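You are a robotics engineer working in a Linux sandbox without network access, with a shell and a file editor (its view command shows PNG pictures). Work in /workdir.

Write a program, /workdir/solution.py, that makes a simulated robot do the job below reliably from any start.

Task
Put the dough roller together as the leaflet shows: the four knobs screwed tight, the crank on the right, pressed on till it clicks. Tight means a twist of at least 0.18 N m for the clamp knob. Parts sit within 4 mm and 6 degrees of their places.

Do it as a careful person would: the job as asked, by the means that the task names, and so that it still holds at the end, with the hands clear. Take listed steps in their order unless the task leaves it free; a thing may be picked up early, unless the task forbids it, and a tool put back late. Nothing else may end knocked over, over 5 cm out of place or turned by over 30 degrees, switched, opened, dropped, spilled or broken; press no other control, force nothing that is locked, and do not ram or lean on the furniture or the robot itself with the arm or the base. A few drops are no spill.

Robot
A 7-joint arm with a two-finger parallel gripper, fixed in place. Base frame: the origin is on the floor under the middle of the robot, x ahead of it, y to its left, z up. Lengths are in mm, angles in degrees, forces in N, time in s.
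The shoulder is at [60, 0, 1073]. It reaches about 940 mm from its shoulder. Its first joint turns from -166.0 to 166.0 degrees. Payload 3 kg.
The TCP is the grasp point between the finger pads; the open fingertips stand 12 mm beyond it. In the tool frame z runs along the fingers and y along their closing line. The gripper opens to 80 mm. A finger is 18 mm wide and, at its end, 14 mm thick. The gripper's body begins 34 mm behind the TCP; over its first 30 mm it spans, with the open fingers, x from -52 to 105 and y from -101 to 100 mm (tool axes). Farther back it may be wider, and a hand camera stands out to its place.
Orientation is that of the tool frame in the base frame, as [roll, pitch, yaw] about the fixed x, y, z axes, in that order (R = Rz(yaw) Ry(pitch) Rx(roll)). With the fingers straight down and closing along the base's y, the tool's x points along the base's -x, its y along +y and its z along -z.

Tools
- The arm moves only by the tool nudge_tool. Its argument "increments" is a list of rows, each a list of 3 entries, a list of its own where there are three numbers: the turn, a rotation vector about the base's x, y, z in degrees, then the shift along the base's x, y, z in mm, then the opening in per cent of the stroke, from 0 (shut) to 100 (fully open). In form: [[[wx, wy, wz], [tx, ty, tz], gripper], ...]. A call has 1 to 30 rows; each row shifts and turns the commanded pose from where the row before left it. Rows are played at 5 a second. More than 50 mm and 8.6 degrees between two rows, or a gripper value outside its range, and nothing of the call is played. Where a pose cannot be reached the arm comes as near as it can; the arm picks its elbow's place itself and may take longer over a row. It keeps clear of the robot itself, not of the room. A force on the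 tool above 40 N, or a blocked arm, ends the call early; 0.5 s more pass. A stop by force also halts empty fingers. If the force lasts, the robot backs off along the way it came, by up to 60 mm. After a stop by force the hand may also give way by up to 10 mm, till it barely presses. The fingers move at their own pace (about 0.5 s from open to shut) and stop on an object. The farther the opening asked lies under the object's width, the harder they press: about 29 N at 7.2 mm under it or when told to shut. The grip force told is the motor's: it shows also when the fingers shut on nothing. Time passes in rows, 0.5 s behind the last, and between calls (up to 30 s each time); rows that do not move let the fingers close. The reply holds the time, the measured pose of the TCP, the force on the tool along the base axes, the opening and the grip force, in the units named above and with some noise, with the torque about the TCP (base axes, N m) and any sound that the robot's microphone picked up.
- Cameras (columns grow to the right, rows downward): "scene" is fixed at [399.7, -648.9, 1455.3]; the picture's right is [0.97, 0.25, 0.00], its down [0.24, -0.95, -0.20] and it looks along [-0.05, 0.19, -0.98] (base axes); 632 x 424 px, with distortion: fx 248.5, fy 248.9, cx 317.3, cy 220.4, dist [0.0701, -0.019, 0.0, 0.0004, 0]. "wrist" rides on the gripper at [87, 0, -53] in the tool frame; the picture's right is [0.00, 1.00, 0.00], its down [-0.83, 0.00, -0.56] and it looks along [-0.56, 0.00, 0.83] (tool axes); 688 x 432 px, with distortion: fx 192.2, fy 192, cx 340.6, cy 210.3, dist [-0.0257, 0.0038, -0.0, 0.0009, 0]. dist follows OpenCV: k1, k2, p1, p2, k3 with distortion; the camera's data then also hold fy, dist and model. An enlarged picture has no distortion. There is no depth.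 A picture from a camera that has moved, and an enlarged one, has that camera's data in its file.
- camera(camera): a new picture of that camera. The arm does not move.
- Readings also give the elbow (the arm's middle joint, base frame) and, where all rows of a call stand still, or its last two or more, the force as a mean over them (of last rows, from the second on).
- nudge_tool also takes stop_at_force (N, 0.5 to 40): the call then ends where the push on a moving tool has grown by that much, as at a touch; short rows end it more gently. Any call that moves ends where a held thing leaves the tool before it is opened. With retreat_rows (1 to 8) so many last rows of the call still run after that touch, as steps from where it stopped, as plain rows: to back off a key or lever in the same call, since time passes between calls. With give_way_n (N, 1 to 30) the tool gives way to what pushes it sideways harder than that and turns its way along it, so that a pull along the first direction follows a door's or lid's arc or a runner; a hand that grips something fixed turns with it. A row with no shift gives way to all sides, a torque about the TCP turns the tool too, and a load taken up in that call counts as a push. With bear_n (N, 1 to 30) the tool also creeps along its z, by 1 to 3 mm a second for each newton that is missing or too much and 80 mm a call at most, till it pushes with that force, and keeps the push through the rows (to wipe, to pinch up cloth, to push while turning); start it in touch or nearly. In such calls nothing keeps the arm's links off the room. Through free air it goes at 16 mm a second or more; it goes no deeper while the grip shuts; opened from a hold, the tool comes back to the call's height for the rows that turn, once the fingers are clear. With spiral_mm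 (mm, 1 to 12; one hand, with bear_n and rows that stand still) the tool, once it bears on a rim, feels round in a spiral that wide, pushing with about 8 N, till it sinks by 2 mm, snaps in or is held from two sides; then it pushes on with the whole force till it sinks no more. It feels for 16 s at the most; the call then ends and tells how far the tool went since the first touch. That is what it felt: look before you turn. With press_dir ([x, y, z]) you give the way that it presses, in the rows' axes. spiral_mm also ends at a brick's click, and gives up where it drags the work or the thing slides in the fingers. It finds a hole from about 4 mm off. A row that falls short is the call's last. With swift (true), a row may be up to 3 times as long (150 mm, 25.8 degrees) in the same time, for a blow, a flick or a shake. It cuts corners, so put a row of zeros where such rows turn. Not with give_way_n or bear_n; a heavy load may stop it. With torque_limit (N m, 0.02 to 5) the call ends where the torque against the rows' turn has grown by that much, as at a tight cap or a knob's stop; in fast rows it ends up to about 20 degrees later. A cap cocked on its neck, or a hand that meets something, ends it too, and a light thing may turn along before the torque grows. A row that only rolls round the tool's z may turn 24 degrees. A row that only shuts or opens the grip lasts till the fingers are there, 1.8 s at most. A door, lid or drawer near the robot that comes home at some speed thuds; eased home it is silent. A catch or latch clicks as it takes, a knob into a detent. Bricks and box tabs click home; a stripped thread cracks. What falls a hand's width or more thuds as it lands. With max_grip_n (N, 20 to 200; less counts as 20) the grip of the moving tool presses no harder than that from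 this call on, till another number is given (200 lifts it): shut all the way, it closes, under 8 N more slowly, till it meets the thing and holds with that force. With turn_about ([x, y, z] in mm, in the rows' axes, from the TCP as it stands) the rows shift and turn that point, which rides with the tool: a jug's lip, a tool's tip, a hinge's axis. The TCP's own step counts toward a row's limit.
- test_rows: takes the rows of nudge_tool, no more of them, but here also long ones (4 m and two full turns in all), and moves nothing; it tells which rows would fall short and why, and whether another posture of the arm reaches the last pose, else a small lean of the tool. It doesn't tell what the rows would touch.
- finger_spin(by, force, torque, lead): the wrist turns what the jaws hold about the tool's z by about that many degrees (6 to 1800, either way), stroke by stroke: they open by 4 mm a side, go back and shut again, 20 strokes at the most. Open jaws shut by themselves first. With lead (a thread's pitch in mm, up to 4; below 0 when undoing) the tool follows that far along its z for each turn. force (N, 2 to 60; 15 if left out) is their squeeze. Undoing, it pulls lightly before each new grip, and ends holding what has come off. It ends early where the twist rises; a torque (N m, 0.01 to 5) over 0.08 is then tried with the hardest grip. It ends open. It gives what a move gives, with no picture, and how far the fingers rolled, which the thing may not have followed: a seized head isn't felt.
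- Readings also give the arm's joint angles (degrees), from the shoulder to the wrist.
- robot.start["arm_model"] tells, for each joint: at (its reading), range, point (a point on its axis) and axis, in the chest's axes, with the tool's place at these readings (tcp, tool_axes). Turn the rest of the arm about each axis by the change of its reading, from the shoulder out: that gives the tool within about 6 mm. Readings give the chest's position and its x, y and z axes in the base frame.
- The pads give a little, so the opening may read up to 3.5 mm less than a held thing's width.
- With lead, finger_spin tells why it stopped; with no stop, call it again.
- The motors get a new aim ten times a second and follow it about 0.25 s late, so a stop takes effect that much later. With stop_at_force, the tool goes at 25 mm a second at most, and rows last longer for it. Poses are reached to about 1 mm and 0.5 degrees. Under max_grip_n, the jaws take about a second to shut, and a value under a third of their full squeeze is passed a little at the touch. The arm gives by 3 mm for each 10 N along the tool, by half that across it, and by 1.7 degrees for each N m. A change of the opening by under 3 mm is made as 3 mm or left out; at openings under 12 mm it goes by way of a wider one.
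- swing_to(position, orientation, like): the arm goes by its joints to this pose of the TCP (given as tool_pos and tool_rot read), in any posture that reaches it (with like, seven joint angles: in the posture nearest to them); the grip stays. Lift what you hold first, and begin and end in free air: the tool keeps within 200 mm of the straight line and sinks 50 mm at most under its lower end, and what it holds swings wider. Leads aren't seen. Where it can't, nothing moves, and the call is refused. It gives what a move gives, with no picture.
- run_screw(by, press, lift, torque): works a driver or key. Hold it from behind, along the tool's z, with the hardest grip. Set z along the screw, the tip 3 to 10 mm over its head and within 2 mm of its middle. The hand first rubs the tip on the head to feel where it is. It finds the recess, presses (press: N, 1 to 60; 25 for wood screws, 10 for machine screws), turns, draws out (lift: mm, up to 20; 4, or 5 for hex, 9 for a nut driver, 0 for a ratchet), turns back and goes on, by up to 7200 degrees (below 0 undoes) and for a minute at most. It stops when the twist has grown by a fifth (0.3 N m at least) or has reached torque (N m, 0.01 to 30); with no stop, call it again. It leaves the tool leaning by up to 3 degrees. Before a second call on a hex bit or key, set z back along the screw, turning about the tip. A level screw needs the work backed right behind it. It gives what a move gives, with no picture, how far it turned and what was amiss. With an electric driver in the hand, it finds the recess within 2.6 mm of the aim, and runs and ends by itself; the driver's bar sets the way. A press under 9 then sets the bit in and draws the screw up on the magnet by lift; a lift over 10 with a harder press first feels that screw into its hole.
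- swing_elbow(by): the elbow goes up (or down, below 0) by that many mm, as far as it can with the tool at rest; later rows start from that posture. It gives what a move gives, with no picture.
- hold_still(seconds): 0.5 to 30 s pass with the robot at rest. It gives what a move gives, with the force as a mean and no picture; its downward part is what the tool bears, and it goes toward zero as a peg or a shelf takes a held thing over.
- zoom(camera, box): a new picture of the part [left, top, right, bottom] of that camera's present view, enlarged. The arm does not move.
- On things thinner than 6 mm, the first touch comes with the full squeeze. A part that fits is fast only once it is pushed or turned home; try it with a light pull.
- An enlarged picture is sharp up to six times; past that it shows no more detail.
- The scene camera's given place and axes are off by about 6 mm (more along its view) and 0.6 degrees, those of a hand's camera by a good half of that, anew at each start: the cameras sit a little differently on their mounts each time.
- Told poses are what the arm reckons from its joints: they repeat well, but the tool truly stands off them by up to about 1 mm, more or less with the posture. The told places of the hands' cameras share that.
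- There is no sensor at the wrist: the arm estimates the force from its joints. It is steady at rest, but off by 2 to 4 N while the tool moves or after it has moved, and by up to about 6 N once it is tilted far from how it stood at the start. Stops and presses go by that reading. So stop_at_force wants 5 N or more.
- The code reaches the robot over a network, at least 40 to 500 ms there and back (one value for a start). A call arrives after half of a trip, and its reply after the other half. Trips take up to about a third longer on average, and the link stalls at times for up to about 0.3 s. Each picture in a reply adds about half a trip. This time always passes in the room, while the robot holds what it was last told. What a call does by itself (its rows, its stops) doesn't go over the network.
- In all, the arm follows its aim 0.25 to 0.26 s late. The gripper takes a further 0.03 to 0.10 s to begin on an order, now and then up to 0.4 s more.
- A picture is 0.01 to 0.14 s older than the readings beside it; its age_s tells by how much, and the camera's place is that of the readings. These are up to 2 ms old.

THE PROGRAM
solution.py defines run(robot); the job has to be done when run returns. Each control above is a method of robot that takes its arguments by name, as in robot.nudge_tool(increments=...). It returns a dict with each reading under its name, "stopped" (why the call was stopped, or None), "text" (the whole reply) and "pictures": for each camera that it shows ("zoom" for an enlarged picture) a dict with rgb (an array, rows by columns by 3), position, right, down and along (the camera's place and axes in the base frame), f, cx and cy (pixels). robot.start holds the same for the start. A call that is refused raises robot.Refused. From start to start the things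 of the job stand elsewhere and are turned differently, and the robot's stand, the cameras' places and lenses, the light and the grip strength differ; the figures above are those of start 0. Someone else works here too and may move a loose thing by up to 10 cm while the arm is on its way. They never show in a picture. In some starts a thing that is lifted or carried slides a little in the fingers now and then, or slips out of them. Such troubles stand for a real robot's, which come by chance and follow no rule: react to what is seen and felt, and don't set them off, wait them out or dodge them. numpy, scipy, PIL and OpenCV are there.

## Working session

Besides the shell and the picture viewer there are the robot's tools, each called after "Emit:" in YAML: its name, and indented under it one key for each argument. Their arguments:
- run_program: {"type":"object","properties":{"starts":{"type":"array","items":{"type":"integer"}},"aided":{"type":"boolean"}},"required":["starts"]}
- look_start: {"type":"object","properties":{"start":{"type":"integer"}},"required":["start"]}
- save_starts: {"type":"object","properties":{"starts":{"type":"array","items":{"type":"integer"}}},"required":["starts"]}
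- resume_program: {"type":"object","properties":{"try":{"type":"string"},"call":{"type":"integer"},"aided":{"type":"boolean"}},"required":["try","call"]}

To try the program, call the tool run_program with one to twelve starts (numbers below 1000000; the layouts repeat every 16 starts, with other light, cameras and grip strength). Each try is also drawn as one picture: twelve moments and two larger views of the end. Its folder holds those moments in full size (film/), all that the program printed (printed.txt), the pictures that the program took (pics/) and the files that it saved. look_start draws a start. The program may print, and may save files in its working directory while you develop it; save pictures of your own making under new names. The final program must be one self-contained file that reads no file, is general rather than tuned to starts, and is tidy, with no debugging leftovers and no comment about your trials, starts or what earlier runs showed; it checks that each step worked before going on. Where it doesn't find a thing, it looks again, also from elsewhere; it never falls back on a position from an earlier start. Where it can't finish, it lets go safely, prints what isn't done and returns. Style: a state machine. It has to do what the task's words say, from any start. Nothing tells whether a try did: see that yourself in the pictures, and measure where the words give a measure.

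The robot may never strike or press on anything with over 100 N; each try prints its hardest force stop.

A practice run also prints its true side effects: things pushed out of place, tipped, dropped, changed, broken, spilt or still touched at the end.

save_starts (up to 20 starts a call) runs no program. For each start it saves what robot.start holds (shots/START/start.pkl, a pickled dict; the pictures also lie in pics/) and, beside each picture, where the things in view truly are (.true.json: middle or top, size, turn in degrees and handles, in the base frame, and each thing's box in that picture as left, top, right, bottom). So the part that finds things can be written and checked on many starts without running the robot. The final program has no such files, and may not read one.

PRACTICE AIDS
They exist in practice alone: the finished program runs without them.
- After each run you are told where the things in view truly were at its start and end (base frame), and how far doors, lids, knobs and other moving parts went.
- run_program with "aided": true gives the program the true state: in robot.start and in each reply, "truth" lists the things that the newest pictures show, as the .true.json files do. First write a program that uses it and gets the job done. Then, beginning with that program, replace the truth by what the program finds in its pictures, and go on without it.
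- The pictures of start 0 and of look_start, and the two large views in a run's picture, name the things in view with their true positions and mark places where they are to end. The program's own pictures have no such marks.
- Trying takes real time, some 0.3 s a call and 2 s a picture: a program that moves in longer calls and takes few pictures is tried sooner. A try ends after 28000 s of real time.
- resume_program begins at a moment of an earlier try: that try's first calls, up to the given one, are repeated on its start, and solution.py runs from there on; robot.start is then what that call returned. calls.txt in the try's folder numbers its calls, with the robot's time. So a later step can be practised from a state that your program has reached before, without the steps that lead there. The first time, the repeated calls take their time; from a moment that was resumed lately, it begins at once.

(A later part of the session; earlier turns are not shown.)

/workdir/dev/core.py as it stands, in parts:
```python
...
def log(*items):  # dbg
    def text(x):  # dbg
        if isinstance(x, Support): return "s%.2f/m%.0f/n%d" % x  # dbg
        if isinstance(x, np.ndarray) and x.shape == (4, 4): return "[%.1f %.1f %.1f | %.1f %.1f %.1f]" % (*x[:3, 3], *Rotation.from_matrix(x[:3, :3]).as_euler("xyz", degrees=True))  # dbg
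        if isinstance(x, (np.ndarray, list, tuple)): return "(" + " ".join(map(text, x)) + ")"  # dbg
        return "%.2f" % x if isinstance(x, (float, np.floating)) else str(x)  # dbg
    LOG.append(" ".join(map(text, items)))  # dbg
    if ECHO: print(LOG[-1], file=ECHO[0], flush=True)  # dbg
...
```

Emit:
run_program:
  starts: [16,17,18,19,20,22,23,25]
  aided: true

```text
start 16: the program ran to its end; ended at 840 s after 471 calls; force stops 0; side effects: none; picture: runs/026_start16/film.png
truly, at the start (base frame, mm): roller frame middle [440.0, -440.0, 812.0], turned -34.0 degrees; drive roller middle [698.0, -292.0, 768.0], turned -124.0 degrees; plain roller middle [735.0, -221.0, 768.0], turned -124.0 degrees; tall bearing block middle [345.0, -602.0, 769.0], turned 80.0 degrees; top bearing block middle [274.0, -528.0, 758.0], turned -141.0 degrees; tall bearing block middle [352.0, -728.0, 769.0], turned 115.0 degrees; top bearing block middle [225.0, -552.0, 758.0], turned -105.0 degrees; clamp knob middle [197.0, -602.0, 758.0], turned -135.0 degrees; clamp knob middle [159.0, -640.0, 758.0], turned -135.0 degrees; clamp knob middle [273.0, -651.0, 758.0], turned -180.0 degrees; clamp knob middle [200.0, -681.0, 758.0], turned -135.0 degrees; crank middle [241.0, -718.0, 759.0], turned 149.0 degrees; parts board middle [283.0, -651.0, 751.0], turned -135.0 degrees
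truly, at the end (base frame, mm): roller frame middle [440.0, -440.0, 812.0], turned -34.0 degrees; drive roller middle [446.0, -445.0, 815.0], turned 56.0 degrees; plain roller middle [440.0, -440.0, 857.0], turned 56.0 degrees; tall bearing block middle [513.0, -489.0, 836.0], turned -34.0 degrees; top bearing block middle [367.0, -391.0, 867.0], turned -34.0 degrees; tall bearing block middle [367.0, -391.0, 836.0], turned -34.0 degrees; top bearing block middle [513.0, -489.0, 867.0], turned 146.0 degrees; clamp knob middle [498.0, -512.0, 893.0], turned -3.0 degrees; clamp knob middle [352.0, -413.0, 893.0], turned 63.0 degrees; clamp knob middle [528.0, -467.0, 887.0], turned 135.0 degrees; clamp knob middle [382.0, -368.0, 893.0], turned 174.0 degrees; crank middle [556.0, -514.0, 788.0], turned 56.0 degrees; leaflet middle [841.0, -607.0, 873.0], turned -135.0 degrees; parts board middle [283.0, -651.0, 751.0], turned -135.0 degrees
truly, parts that move: kitchen light switch slides from 0 (shut) to 4 (open) mm: -0 at the start, -0 to -0 on the way, -0 at the end
Setback: the top block isn't home
The dough roller is assembled.
cpu 89 wall 1343

start 17: the program ran to its end; ended at 818 s after 459 calls; force stops 0; side effects: none; picture: runs/026_start17/film.png
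truly, at the start (base frame, mm): roller frame middle [153.0, 430.0, 812.0], turned -19.0 degrees; drive roller middle [-148.0, 499.0, 768.0], turned 15.0 degrees; plain roller middle [-223.0, 470.0, 768.0], turned 15.0 degrees; tall bearing block middle [388.0, 593.0, 761.0], turned 84.0 degrees; top bearing block middle [443.0, 505.0, 758.0], turned 25.0 degrees; tall bearing block middle [338.0, 481.0, 769.0], turned 143.0 degrees; top bearing block middle [384.0, 381.0, 758.0], turned 167.0 degrees; clamp knob middle [446.0, 358.0, 758.0], turned 4.0 degrees; clamp knob middle [513.0, 341.0, 758.0], turned -72.0 degrees; clamp knob middle [438.0, 431.0, 758.0], turned -95.0 degrees; clamp knob middle [496.0, 420.0, 758.0], turned 4.0 degrees; crank middle [532.0, 549.0, 752.0], turned 135.0 degrees; roller cradle middle [-188.0, 490.0, 747.0], turned 15.0 degrees
truly, at the end (base frame, mm): roller frame middle [153.0, 431.0, 812.0], turned -19.0 degrees; drive roller middle [160.0, 429.0, 815.0], turned 71.0 degrees; plain roller middle [152.0, 431.0, 857.0], turned -109.0 degrees; tall bearing block middle [236.0, 403.0, 836.0], turned -19.0 degrees; top bearing block middle [236.0, 403.0, 867.0], turned 161.0 degrees; tall bearing block middle [69.0, 459.0, 836.0], turned 161.0 degrees; top bearing block middle [69.0, 459.0, 867.0], turned 161.0 degrees; clamp knob middle [78.0, 484.0, 887.0], turned -75.0 degrees; clamp knob middle [61.0, 433.0, 893.0], turned 4.0 degrees; clamp knob middle [245.0, 428.0, 893.0], turned -110.0 degrees; clamp knob middle [228.0, 377.0, 893.0], turned 102.0 degrees; crank middle [284.0, 390.0, 788.0], turned 72.0 degrees; leaflet middle [43.0, 839.0, 873.0], turned -2.0 degrees; parts board middle [413.0, 451.0, 751.0],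 turned 4.0 degrees
truly, parts that move: kitchen light switch slides from 0 (shut) to 4 (open) mm: -0 at the start, -0 to -0 on the way, -0 at the end
solution.py:1742: UserWarning: Gimbal lock detected. Setting third angle to zero since it is not possible to uniquely determine all angles.
  log("  grasp", cost, self.grasp.grip.tool, self.grasp.grip.width, self.grasp.opening)  # dbg
The dough roller is assembled.
cpu 94 wall 1390

start 18: the program ran to its end; ended at 920 s after 455 calls; force stops 0; side effects: none; picture: runs/026_start18/film.png
truly, at the start (base frame, mm): roller frame middle [440.0, 429.0, 812.0], turned -48.0 degrees; drive roller middle [312.0, 633.0, 768.0], turned -42.0 degrees; plain roller middle [246.0, 679.0, 768.0], turned -42.0 degrees; tall bearing block middle [745.0, 264.0, 769.0], turned -44.0 degrees; top bearing block middle [587.0, 262.0, 758.0], turned -45.0 degrees; tall bearing block middle [774.0, 368.0, 766.0], turned -15.0 degrees; top bearing block middle [645.0, 327.0, 758.0], turned -95.0 degrees; clamp knob middle [640.0, 134.0, 758.0], turned -126.0 degrees; clamp knob middle [708.0, 130.0, 758.0], turned -91.0 degrees; clamp knob middle [699.0, 283.0, 758.0], turned -82.0 degrees; clamp knob middle [759.0, 147.0, 750.0], turned 48.0 degrees; crank middle [808.0, 252.0, 759.0], turned -127.0 degrees; parts board middle [686.0, 248.0, 751.0], turned -45.0 degrees
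truly, at the end (base frame, mm): roller frame middle [439.0, 428.0, 812.0], turned -48.0 degrees; drive roller middle [444.0, 422.0, 815.0], turned 42.0 degrees; plain roller middle [438.0, 429.0, 857.0], turned -138.0 degrees; tall bearing block middle [379.0, 493.0, 836.0], turned 132.0 degrees; top bearing block middle [380.0, 493.0, 867.0], turned -48.0 degrees; tall bearing block middle [499.0, 362.0, 836.0], turned 132.0 degrees; top bearing block middle [498.0, 363.0, 867.0], turned 133.0 degrees; clamp knob middle [519.0, 381.0, 887.0], turned 17.0 degrees; clamp knob middle [479.0, 345.0, 893.0], turned 178.0 degrees; clamp knob middle [360.0, 475.0, 893.0], turned -153.0 degrees; clamp knob middle [400.0, 511.0, 893.0], turned -138.0 degrees; crank middle [535.0, 328.0, 788.0], turned 42.0 degrees; leaflet middle [749.0, 740.0, 873.0], turned -45.0 degrees; roller cradle middle [282.0, 660.0, 747.0], turned -42.0 degrees; parts board middle [686.0, 248.0, 751.0], turned -45.0 degrees
truly, parts that move: kitchen light switch slides from 0 (shut) to 4 (open) mm: -0 at the start, -0 to -0 on the way, -0 at the end
The dough roller is assembled.
cpu 99 wall 1462

start 19: the program ran to its end; ended at 881 s after 596 calls; force stops 0; side effects: none; picture: runs/026_start19/film.png
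truly, at the start (base frame, mm): roller frame middle [559.0, 29.0, 812.0], turned 114.0 degrees; drive roller middle [601.0, 306.0, 768.0], turned -86.0 degrees; plain roller middle [586.0, 386.0, 768.0], turned -86.0 degrees; tall bearing block middle [761.0, -219.0, 765.0], turned 142.0 degrees; top bearing block middle [550.0, -180.0, 758.0], turned -90.0 degrees; tall bearing block middle [701.0, -295.0, 769.0], turned 83.0 degrees; top bearing block middle [570.0, -239.0, 758.0], turned -75.0 degrees; clamp knob middle [515.0, -286.0, 758.0], turned -90.0 degrees; clamp knob middle [515.0, -340.0, 758.0], turned -90.0 degrees; clamp knob middle [573.0, -286.0, 758.0], turned -90.0 degrees; clamp knob middle [573.0, -340.0, 758.0], turned -90.0 degrees; crank middle [727.0, -359.0, 755.0], turned -122.0 degrees; parts board middle [610.0, -260.0, 751.0], turned -90.0 degrees
truly, at the end (base frame, mm): roller frame middle [559.0, 29.0, 812.0], turned 114.0 degrees; drive roller middle [556.0, 37.0, 815.0], turned 24.0 degrees; plain roller middle [560.0, 27.0, 857.0], turned -156.0 degrees; tall bearing block middle [596.0, -52.0, 836.0], turned -66.0 degrees; top bearing block middle [524.0, 109.0, 881.0], turned -66.0 degrees; tall bearing block middle [523.0, 109.0, 836.0], turned 114.0 degrees; top bearing block middle [595.0, -52.0, 867.0], turned -66.0 degrees; clamp knob middle [515.0, -286.0, 758.0], turned -90.0 degrees; clamp knob middle [515.0, -340.0, 758.0], turned -90.0 degrees; clamp knob middle [573.0, -286.0, 758.0], turned -90.0 degrees; clamp knob middle [573.0, -340.0, 758.0], turned -90.0 degrees; crank middle [727.0, -359.0, 755.0], turned -122.0 degrees; leaflet middle [996.0, 69.0, 873.0], turned -84.0 degrees; parts board middle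 [610.0, -260.0, 751.0], turned -90.0 degrees; roller cradle middle [599.0, 347.0, 747.0], turned -86.0 degrees
truly, parts that move: kitchen light switch slides from 0 (shut) to 4 (open) mm: -0 at the start, -0 to -0 on the way, -0 at the end
Setback: the tall block has slipped out of the fingers
Setback: the top block isn't home
Setback: the top block isn't home
Setback: the top block isn't home
Setback: the top block sits badly
Setback: the top block isn't where it was seen
Setback: the top block isn't where it was seen
Setback: no top block is to be seen
Setback: no top block is to be seen
Setback: no top block is to be seen
Not done: 1 x top block, 4 x knob, 1 x crank still to be fitted.
cpu 162 wall 1132

start 20: the program ran to its end; ended at 1375 s after 932 calls; force stops 0; side effects: none; picture: runs/026_start20/film.png
truly, at the start (base frame, mm): roller frame middle [359.0, 354.0, 812.0], turned -49.0 degrees; drive roller middle [185.0, 587.0, 768.0], turned -55.0 degrees; plain roller middle [132.0, 648.0, 768.0], turned -55.0 degrees; tall bearing block middle [575.0, 250.0, 769.0], turned 70.0 degrees; top bearing block middle [478.0, 228.0, 758.0], turned -41.0 degrees; tall bearing block middle [652.0, 319.0, 769.0], turned -164.0 degrees; top bearing block middle [520.0, 192.0, 758.0], turned -41.0 degrees; clamp knob middle [544.0, 121.0, 758.0], turned -40.0 degrees; clamp knob middle [577.0, 97.0, 758.0], turned -41.0 degrees; clamp knob middle [586.0, 172.0, 758.0], turned -124.0 degrees; clamp knob middle [661.0, 168.0, 758.0], turned 45.0 degrees; crank middle [674.0, 204.0, 757.0], turned -12.0 degrees; parts board middle [578.0, 221.0, 751.0], turned -41.0 degrees
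truly, at the end (base frame, mm): roller frame middle [359.0, 354.0, 812.0], turned -49.0 degrees; drive roller middle [364.0, 348.0, 815.0], turned 41.0 degrees; plain roller middle [358.0, 355.0, 857.0], turned -139.0 degrees; tall bearing block middle [301.0, 421.0, 836.0], turned -49.0 degrees; top bearing block middle [416.0, 287.0, 867.0], turned -49.0 degrees; tall bearing block middle [416.0, 288.0, 836.0], turned 131.0 degrees; top bearing block middle [301.0, 421.0, 867.0], turned 131.0 degrees; clamp knob middle [281.0, 403.0, 893.0], turned -43.0 degrees; clamp knob middle [437.0, 305.0, 893.0], turned -176.0 degrees; clamp knob middle [322.0, 438.0, 887.0], turned 160.0 degrees; clamp knob middle [396.0, 270.0, 893.0], turned 8.0 degrees; crank middle [449.0, 250.0, 788.0], turned -140.0 degrees; parts board middle [578.0, 221.0, 751.0], turned -41.0 degrees; leaflet middle [566.0, 778.0, 873.0], turned -48.0 degrees
truly, parts that move: kitchen light switch slides from 0 (shut) to 4 (open) mm: -0 at the start, -0 to -0 on the way, -0 at the end
Setback: the tall block didn't go in
Setback: the tall block didn't go in
Setback: the tall block didn't go in
Setback: the tall block didn't go in
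Setback: the tall block didn't go in
Setback: the tall block didn't go in
Setback: the tall block didn't go in
Setback: the tall block didn't go in
Setback: the tall block didn't go in
Setback: the tall block didn't go in
Setback: the tall block didn't go in
Setback: the tall block didn't go in
Setback: the tall block didn't go in
Setback: the tall block didn't go in
Setback: the tall block didn't go in
Setback: the tall block didn't go in
Setback: the tall block didn't go in
Setback: the tall block didn't go in
Setback: the tall block didn't go in
Setback: the fingers didn't close on the top block
Setback: the top block isn't home
Setback: the top block isn't home
Setback: the top block isn't home
Setback: the top block didn't go in
Setback: the knob isn't where it was seen
Setback: the knob isn't where it was seen
Setback: the knob didn't catch the thread
solution.py:1742: UserWarning: Gimbal lock detected. Setting third angle to zero since it is not possible to uniquely determine all angles.
  log("  grasp", cost, self.grasp.grip.tool, self.grasp.grip.width, self.grasp.opening)  # dbg
The dough roller is assembled.
cpu 163 wall 2275

start 22: the program ran to its end; ended at 922 s after 526 calls; force stops 1, the hardest at 40 N; side effects: none; picture: runs/026_start22/film.png
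truly, at the start (base frame, mm): roller frame middle [460.0, -390.0, 812.0], turned -158.0 degrees; drive roller middle [670.0, -260.0, 768.0], turned -133.0 degrees; plain roller middle [717.0, -195.0, 768.0], turned -133.0 degrees; tall bearing block middle [240.0, -657.0, 769.0], turned 40.0 degrees; top bearing block middle [290.0, -530.0, 758.0], turned -96.0 degrees; tall bearing block middle [327.0, -752.0, 765.0], turned 90.0 degrees; top bearing block middle [223.0, -555.0, 758.0], turned -135.0 degrees; clamp knob middle [162.0, -566.0, 758.0], turned -135.0 degrees; clamp knob middle [114.0, -610.0, 758.0], turned -56.0 degrees; clamp knob middle [289.0, -637.0, 758.0], turned 106.0 degrees; clamp knob middle [165.0, -646.0, 758.0], turned -135.0 degrees; crank middle [235.0, -709.0, 784.0], turned -45.0 degrees; roller cradle middle [698.0, -231.0, 747.0], turned -132.0 degrees
truly, at the end (base frame, mm): roller frame middle [460.0, -390.0, 812.0], turned -158.0 degrees; drive roller middle [452.0, -393.0, 815.0], turned -68.0 degrees; plain roller middle [461.0, -389.0, 857.0], turned 112.0 degrees; tall bearing block middle [542.0, -358.0, 836.0], turned -158.0 degrees; top bearing block middle [542.0, -357.0, 867.0], turned 22.0 degrees; tall bearing block middle [378.0, -423.0, 836.0], turned -158.0 degrees; top bearing block middle [377.0, -423.0, 867.0], turned 22.0 degrees; clamp knob middle [551.0, -382.0, 893.0], turned -172.0 degrees; clamp knob middle [531.0, -332.0, 893.0], turned 27.0 degrees; clamp knob middle [368.0, -397.0, 893.0], turned -23.0 degrees; clamp knob middle [388.0, -447.0, 887.0], turned 47.0 degrees; crank middle [331.0, -441.0, 788.0], turned -64.0 degrees; leaflet middle [800.0, -594.0, 873.0], turned -141.0 degrees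; roller cradle middle [698.0, -231.0, 747.0], turned -132.0 degrees
Setback: the tall block isn't home
Setback: the top block didn't go in
Setback: the top block didn't go in
Setback: the top block isn't home
Setback: a move was stopped: stopped in row 2: the force on the tool passed its limit at 40 N (the readings are from after the stop); the commanded pose is now the measured one
Setback: the crank has turned in the fingers
The dough roller is assembled.
cpu 109 wall 1579

start 23: the program ran to its end; ended at 948 s after 524 calls; force stops 0; side effects: none; picture: runs/026_start23/film.png
truly, at the start (base frame, mm): roller frame middle [519.0, -430.0, 812.0], turned 51.0 degrees; drive roller middle [735.0, -265.0, 768.0], turned -140.0 degrees; plain roller middle [790.0, -206.0, 768.0], turned -140.0 degrees; tall bearing block middle [421.0, -605.0, 769.0], turned -56.0 degrees; top bearing block middle [368.0, -552.0, 758.0], turned -135.0 degrees; tall bearing block middle [488.0, -748.0, 748.0], turned -136.0 degrees; top bearing block middle [329.0, -590.0, 758.0], turned -135.0 degrees; clamp knob middle [268.0, -602.0, 758.0], turned -135.0 degrees; clamp knob middle [202.0, -638.0, 758.0], turned -16.0 degrees; clamp knob middle [309.0, -643.0, 758.0], turned -135.0 degrees; clamp knob middle [237.0, -707.0, 750.0], turned -57.0 degrees; crank middle [301.0, -778.0, 752.0], turned -11.0 degrees; roller cradle middle [766.0, -239.0, 747.0], turned -140.0 degrees
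truly, at the end (base frame, mm): roller frame middle [519.0, -430.0, 812.0], turned 51.0 degrees; drive roller middle [524.0, -424.0, 815.0], turned 141.0 degrees; plain roller middle [519.0, -431.0, 857.0], turned -39.0 degrees; tall bearing block middle [574.0, -361.0, 836.0], turned -129.0 degrees; top bearing block middle [464.0, -498.0, 867.0], turned 51.0 degrees; tall bearing block middle [464.0, -499.0, 836.0], turned 51.0 degrees; top bearing block middle [574.0, -361.0, 867.0], turned 51.0 degrees; clamp knob middle [443.0, -482.0, 893.0], turned -81.0 degrees; clamp knob middle [485.0, -515.0, 887.0], turned 9.0 degrees; clamp knob middle [595.0, -378.0, 893.0], turned 6.0 degrees; clamp knob middle [553.0, -344.0, 893.0], turned -77.0 degrees; crank middle [606.0, -322.0, 788.0], turned -39.0 degrees; leaflet middle [917.0, -633.0, 873.0], turned -143.0 degrees; parts board middle [354.0, -651.0, 751.0], turned -135.0 degrees; roller cradle middle [766.0, -240.0, 747.0], turned -140.0 degrees
Setback: the fingers met something at the tall block
Setback: a move was stopped: stopped in row 2: the arm was blocked; the commanded pose is now the measured one
Setback: a move was stopped: stopped in row 5: the arm was blocked; the commanded pose is now the measured one
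Setback: the crank isn't where it was seen
solution.py:1742: UserWarning: Gimbal lock detected. Setting third angle to zero since it is not possible to uniquely determine all angles.
  log("  grasp", cost, self.grasp.grip.tool, self.grasp.grip.width, self.grasp.opening)  # dbg
The dough roller is assembled.
cpu 110 wall 1482

start 25: the program ran to its end; ended at 1020 s after 566 calls; force stops 0; side effects: none; picture: runs/026_start25/film.png
truly, at the start (base frame, mm): roller frame middle [348.0, -435.0, 812.0], turned 19.0 degrees; drive roller middle [591.0, -337.0, 768.0], turned -130.0 degrees; plain roller middle [635.0, -270.0, 768.0], turned -130.0 degrees; tall bearing block middle [271.0, -667.0, 769.0], turned -133.0 degrees; top bearing block middle [183.0, -586.0, 758.0], turned -133.0 degrees; tall bearing block middle [195.0, -711.0, 769.0], turned -138.0 degrees; top bearing block middle [291.0, -762.0, 756.0], turned 92.0 degrees; clamp knob middle [124.0, -611.0, 758.0], turned -138.0 degrees; clamp knob middle [48.0, -679.0, 758.0], turned -133.0 degrees; clamp knob middle [128.0, -679.0, 758.0], turned -133.0 degrees; clamp knob middle [99.0, -718.0, 758.0], turned -171.0 degrees; crank middle [163.0, -779.0, 784.0], turned -43.0 degrees; roller cradle middle [618.0, -307.0, 747.0], turned -130.0 degrees
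truly, at the end (base frame, mm): roller frame middle [348.0, -435.0, 812.0], turned 19.0 degrees; drive roller middle [356.0, -432.0, 815.0], turned -71.0 degrees; plain roller middle [349.0, -434.0, 857.0], turned 109.0 degrees; tall bearing block middle [432.0, -407.0, 836.0], turned 19.0 degrees; top bearing block middle [264.0, -463.0, 867.0], turned 18.0 degrees; tall bearing block middle [264.0, -464.0, 836.0], turned -161.0 degrees; top bearing block middle [431.0, -408.0, 881.0], turned 19.0 degrees; clamp knob middle [124.0, -611.0, 758.0], turned -138.0 degrees; clamp knob middle [48.0, -679.0, 758.0], turned -133.0 degrees; clamp knob middle [128.0, -679.0, 758.0], turned -133.0 degrees; clamp knob middle [99.0, -718.0, 758.0], turned -171.0 degrees; crank middle [163.0, -779.0, 784.0], turned -43.0 degrees; leaflet middle [638.0, -752.0, 873.0], turned -129.0 degrees; parts board middle [172.0, -685.0, 751.0], turned -133.0 degrees; roller cradle middle [618.0, -306.0, 747.0], turned -130.0 degrees
truly, parts that move: kitchen light switch slides from 0 (shut) to 4 (open) mm: -0 at the start, -0 to -0 on the way, -0 at the end
Setback: the top block isn't home
Setback: the top block isn't home
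Setback: the top block isn't home
Setback: the top block sits badly
Setback: the top block isn't where it was seen
Setback: no top block is to be seen
Setback: no top block is to be seen
Setback: no top block is to be seen
Setback: the top block isn't where it was seen
Not done: 1 x top block, 4 x knob, 1 x crank still to be fitted.
cpu 179 wall 1278
```

```bash
cd /workdir && cat > dev/lg.sh <<'E'
#!/bin/bash
# lg.sh run pattern before after
grep -v "    shot\|  route\|    call\|strayed" /workdir/runs/$1/log.txt | grep -m${5:-1} -B$3 -A$4 -- "$2" | cut -c1-190
E
chmod +x dev/lg.sh; dev/lg.sh 026_start19 "top block isn't home" 26 22; echo ======; dev/lg.sh 026_start25 "top block isn't home" 26 14
```

```text
  examined plain roller s0.75/m395/n2 (-1.99 0.40 -0.00) 0.23 err(-0.1 -0.4 -0.4)
STATE next_step 317.70 cpu 60 wall 489
STATE choose 317.70 cpu 60 wall 489
  seen top block [570.4 -239.5 758.4 | 0.0 0.4 105.0] s0.99/m366/n2 0.94 err(0.4 -0.5 0.4)
  seen top block [550.5 -180.5 758.2 | -0.1 0.3 90.0] s0.98/m365/n2 0.95 err(0.5 -0.5 0.2)
  seen knob [515.4 -286.4 758.4 | 0.2 0.1 -1.1] s0.88/m58/n1 0.95 err(0.4 -0.4 0.4)
  seen knob [573.4 -286.5 758.4 | 0.1 -0.0 -0.1] s0.78/m34/n1 0.91 err(0.4 -0.5 0.4)
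  grasp 1.88 [0.0 0.0 6.0 | 180.0 0.0 180.0] 76 80.00
STATE pick 324.20 cpu 64 wall 498
  last look s0.93/m167/n1 (0.97 0.34) err(0.5 -0.5 0.2)
  gripped (-0.27 -0.63 -0.00) 75.90 of 76
STATE lift 340.50 cpu 64 wall 512
STATE carry 343.30 cpu 64 wall 518
  in hand s0.92/m135/n1 s0.92/m135/n1 moved (-0.27 0.14 0.31 0.15 -0.95 -0.03) w 75.90 err(-0.6 0.1 -0.2)
  insertion 0.01 [88.0 0.0 126.5 | 0.0 0.0 0.0] 0
  frame s0.94/m333/n1 (0.09 -0.37 0.02) err(0.5 -0.8 0.1)
STATE align 348.90 cpu 64 wall 530
  in hand s0.96/m151/n1 s0.96/m151/n1 moved (0.24 0.02 3.77 -0.05 -0.07 0.04) w 75.60 err(0.1 -0.3 0.1)
  in hand s0.95/m146/n1 s0.95/m147/n1 moved (-0.10 0.03 0.08 0.02 0.10 0.00) w 75.60 err(-0.5 0.0 0.1)
STATE insert 355.10 cpu 65 wall 541
  entered -7.42 (-0.20 0.00 0.50) None
  down 14.58 of 0 (-1.10 -0.90 0.60) stopped in row 4: the force on the tool changed by as much as was asked; the commanded pose now lies on the row's line, as far along as the tool got
STATE release 359.80 cpu 65 wall 550
STATE check 364.10 cpu 65 wall 556
  frame s0.97/m366/n1 (-0.04 0.44 0.07) err(0.5 -0.3 0.1)
  examined top block s0.92/m328/n2 (-0.54 -0.80 14.77) 0.79 err(-0.4 -0.1 0.3)
SETBACK the top block isn't home
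STATE press 369.90 cpu 66 wall 562
STATE check 378.50 cpu 66 wall 571
  frame s0.96/m536/n2 (0.21 -0.05 -0.06) err(0.7 -0.4 0.1)
  examined top block s0.92/m298/n2 (-0.64 -0.73 14.27) 0.84 err(-0.2 -0.3 -0.2)
SETBACK the top block isn't home
STATE press 384.30 cpu 66 wall 577
STATE check 392.80 cpu 66 wall 586
  frame s0.90/m393/n2 (0.25 -0.18 0.04) err(0.9 -0.6 0.1)
  examined top block s0.96/m353/n2 (-0.40 -0.76 14.41) 0.24 err(-0.0 -0.2 -0.0)
SETBACK the top block isn't home
STATE press 398.70 cpu 67 wall 592
STATE check 407.60 cpu 67 wall 600
  frame s0.94/m504/n2 (0.12 -0.31 0.02) err(1.1 -0.9 0.1)
  examined top block s0.96/m343/n2 (-0.11 -0.76 14.44) 0.51 err(1.0 -0.3 -0.0)
SETBACK the top block sits badly
STATE recover 414.20 cpu 68 wall 607
STATE next_step 415.80 cpu 68 wall 608
STATE choose 415.80 cpu 68 wall 608
  seen top block [570.4 -239.5 757.8 | 0.0 0.5 105.1] s0.99/m360/n2 0.94 err(0.4 -0.5 -0.2)
  seen knob [515.3 -286.5 758.0 | 0.1 -0.2 -0.4] s0.90/m119/n2 0.92 err(0.3 -0.5 0.0)
  seen knob [573.3 -286.5 758.0 | 0.2 0.0 0.3] s0.83/m104/n2 0.93 err(0.3 -0.5 -0.0)
  seen knob [515.2 -340.5 758.1 | 0.1 -0.2 0.7] s0.84/m53/n1 0.95 err(0.2 -0.5 0.1)
======
STATE release 320.70 cpu 57 wall 499
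STATE check 325.40 cpu 57 wall 505
  frame s0.92/m698/n2 (0.26 -0.04 -0.01) err(-0.4 0.1 -0.1)
  examined plain roller s0.83/m499/n2 (1.89 0.30 0.14) 0.11 err(0.3 -0.0 -0.5)
STATE next_step 332.10 cpu 57 wall 512
STATE choose 332.10 cpu 57 wall 512
  seen top block [290.8 -762.1 755.3 | 7.2 -7.3 91.6] s0.90/m326/n2 0.99 err(-0.2 -0.1 -0.7)
  seen crank [142.8 -760.9 747.7 | -1.2 0.3 -43.8] s0.79/m115/n1 0.92 err(-0.0 -0.2 -0.5)
  grasp 2.89 [2.4 0.0 9.0 | 180.0 -15.0 180.0] 76 80.00
STATE pick 341.60 cpu 59 wall 521
  last look s0.98/m179/n1 (0.87 0.23) err(-0.2 -0.1 -0.7)
  gripped (-0.07 -0.06 0.17) 75.80 of 76
STATE lift 358.80 cpu 59 wall 535
STATE carry 362.10 cpu 59 wall 542
  in hand s0.91/m150/n1 s0.91/m151/n1 moved (-0.27 0.58 0.14 -0.31 -0.72 -0.12) w 75.80 err(-0.9 0.2 -0.2)
  insertion 0.23 [88.0 0.0 126.5 | 0.0 0.0 0.0] 0
  frame s0.97/m437/n1 (0.10 -0.10 0.01) err(-0.3 0.0 -0.1)
STATE align 367.90 cpu 59 wall 554
  in hand s0.87/m135/n1 s0.87/m135/n1 moved (0.09 0.09 -0.02 0.01 -0.01 -0.07) w 75.80 err(-0.3 1.2 -0.4)
STATE insert 374.00 cpu 60 wall 565
  entered -7.66 (-0.30 -0.60 1.30) None
  down 14.24 of 0 (-2.20 -0.40 1.90) stopped in row 4: the force on the tool changed by as much as was asked; the commanded pose now lies on the row's line, as far along as the tool got
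STATE release 379.50 cpu 60 wall 575
STATE check 384.30 cpu 60 wall 582
  frame s0.96/m377/n2 (0.21 0.45 -0.02) err(-0.1 0.5 -0.1)
  examined top block s0.95/m338/n2 (0.23 -0.66 14.39) 0.20 err(-0.2 0.8 -0.2)
SETBACK the top block isn't home
STATE press 391.50 cpu 60 wall 590
STATE check 402.50 cpu 60 wall 600
  frame s0.97/m366/n1 (-0.17 -0.46 0.00) err(-0.2 -0.0 -0.1)
  examined top block s0.94/m312/n2 (0.60 -0.74 14.46) 0.15 err(0.0 0.4 -0.2)
SETBACK the top block isn't home
STATE press 409.90 cpu 61 wall 608
STATE check 420.00 cpu 61 wall 618
  frame s0.89/m524/n2 (0.10 -0.03 0.01) err(-0.2 -0.0 -0.1)
  examined top block s0.95/m315/n2 (0.47 -0.90 14.35) 0.22 err(0.0 0.2 -0.3)
SETBACK the top block isn't home
STATE press 427.40 cpu 62 wall 625
STATE check 437.20 cpu 62 wall 635
  frame s0.95/m346/n2 (-0.13 -0.02 0.03) err(-0.3 -0.1 -0.1)
  examined top block s0.81/m245/n2 (-0.00 -0.67 14.01) 0.11 err(0.4 0.3 -0.6)
```

```bash
cd /workdir && ls && wc -l src/*.py && ls runs | tail -30
```

```text
build.py
dev
mont.py
pics
runs
shots
solution.py
src
start0
   271 src/a_geometry.py
   272 src/b_parts.py
   183 src/c_vision.py
   137 src/d_search.py
   182 src/e_arm.py
   178 src/f_scene.py
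   204 src/g_plan.py
   159 src/h_pilot.py
   456 src/i_job.py
    63 src/z_debug.py
  2105 total
011_start30
011_start31
012_start21
013_start21
014_start21
015_start21
016_start21
017_start21
018_start21
019_start21
020_start21
021_start16
021_start21
022_start21
023_start21
024_start21
025_start16
025_start17
025_start19
025_start22
025_start25
025_start29
026_start16
026_start17
026_start18
026_start19
026_start20
026_start22
026_start23
026_start25
```

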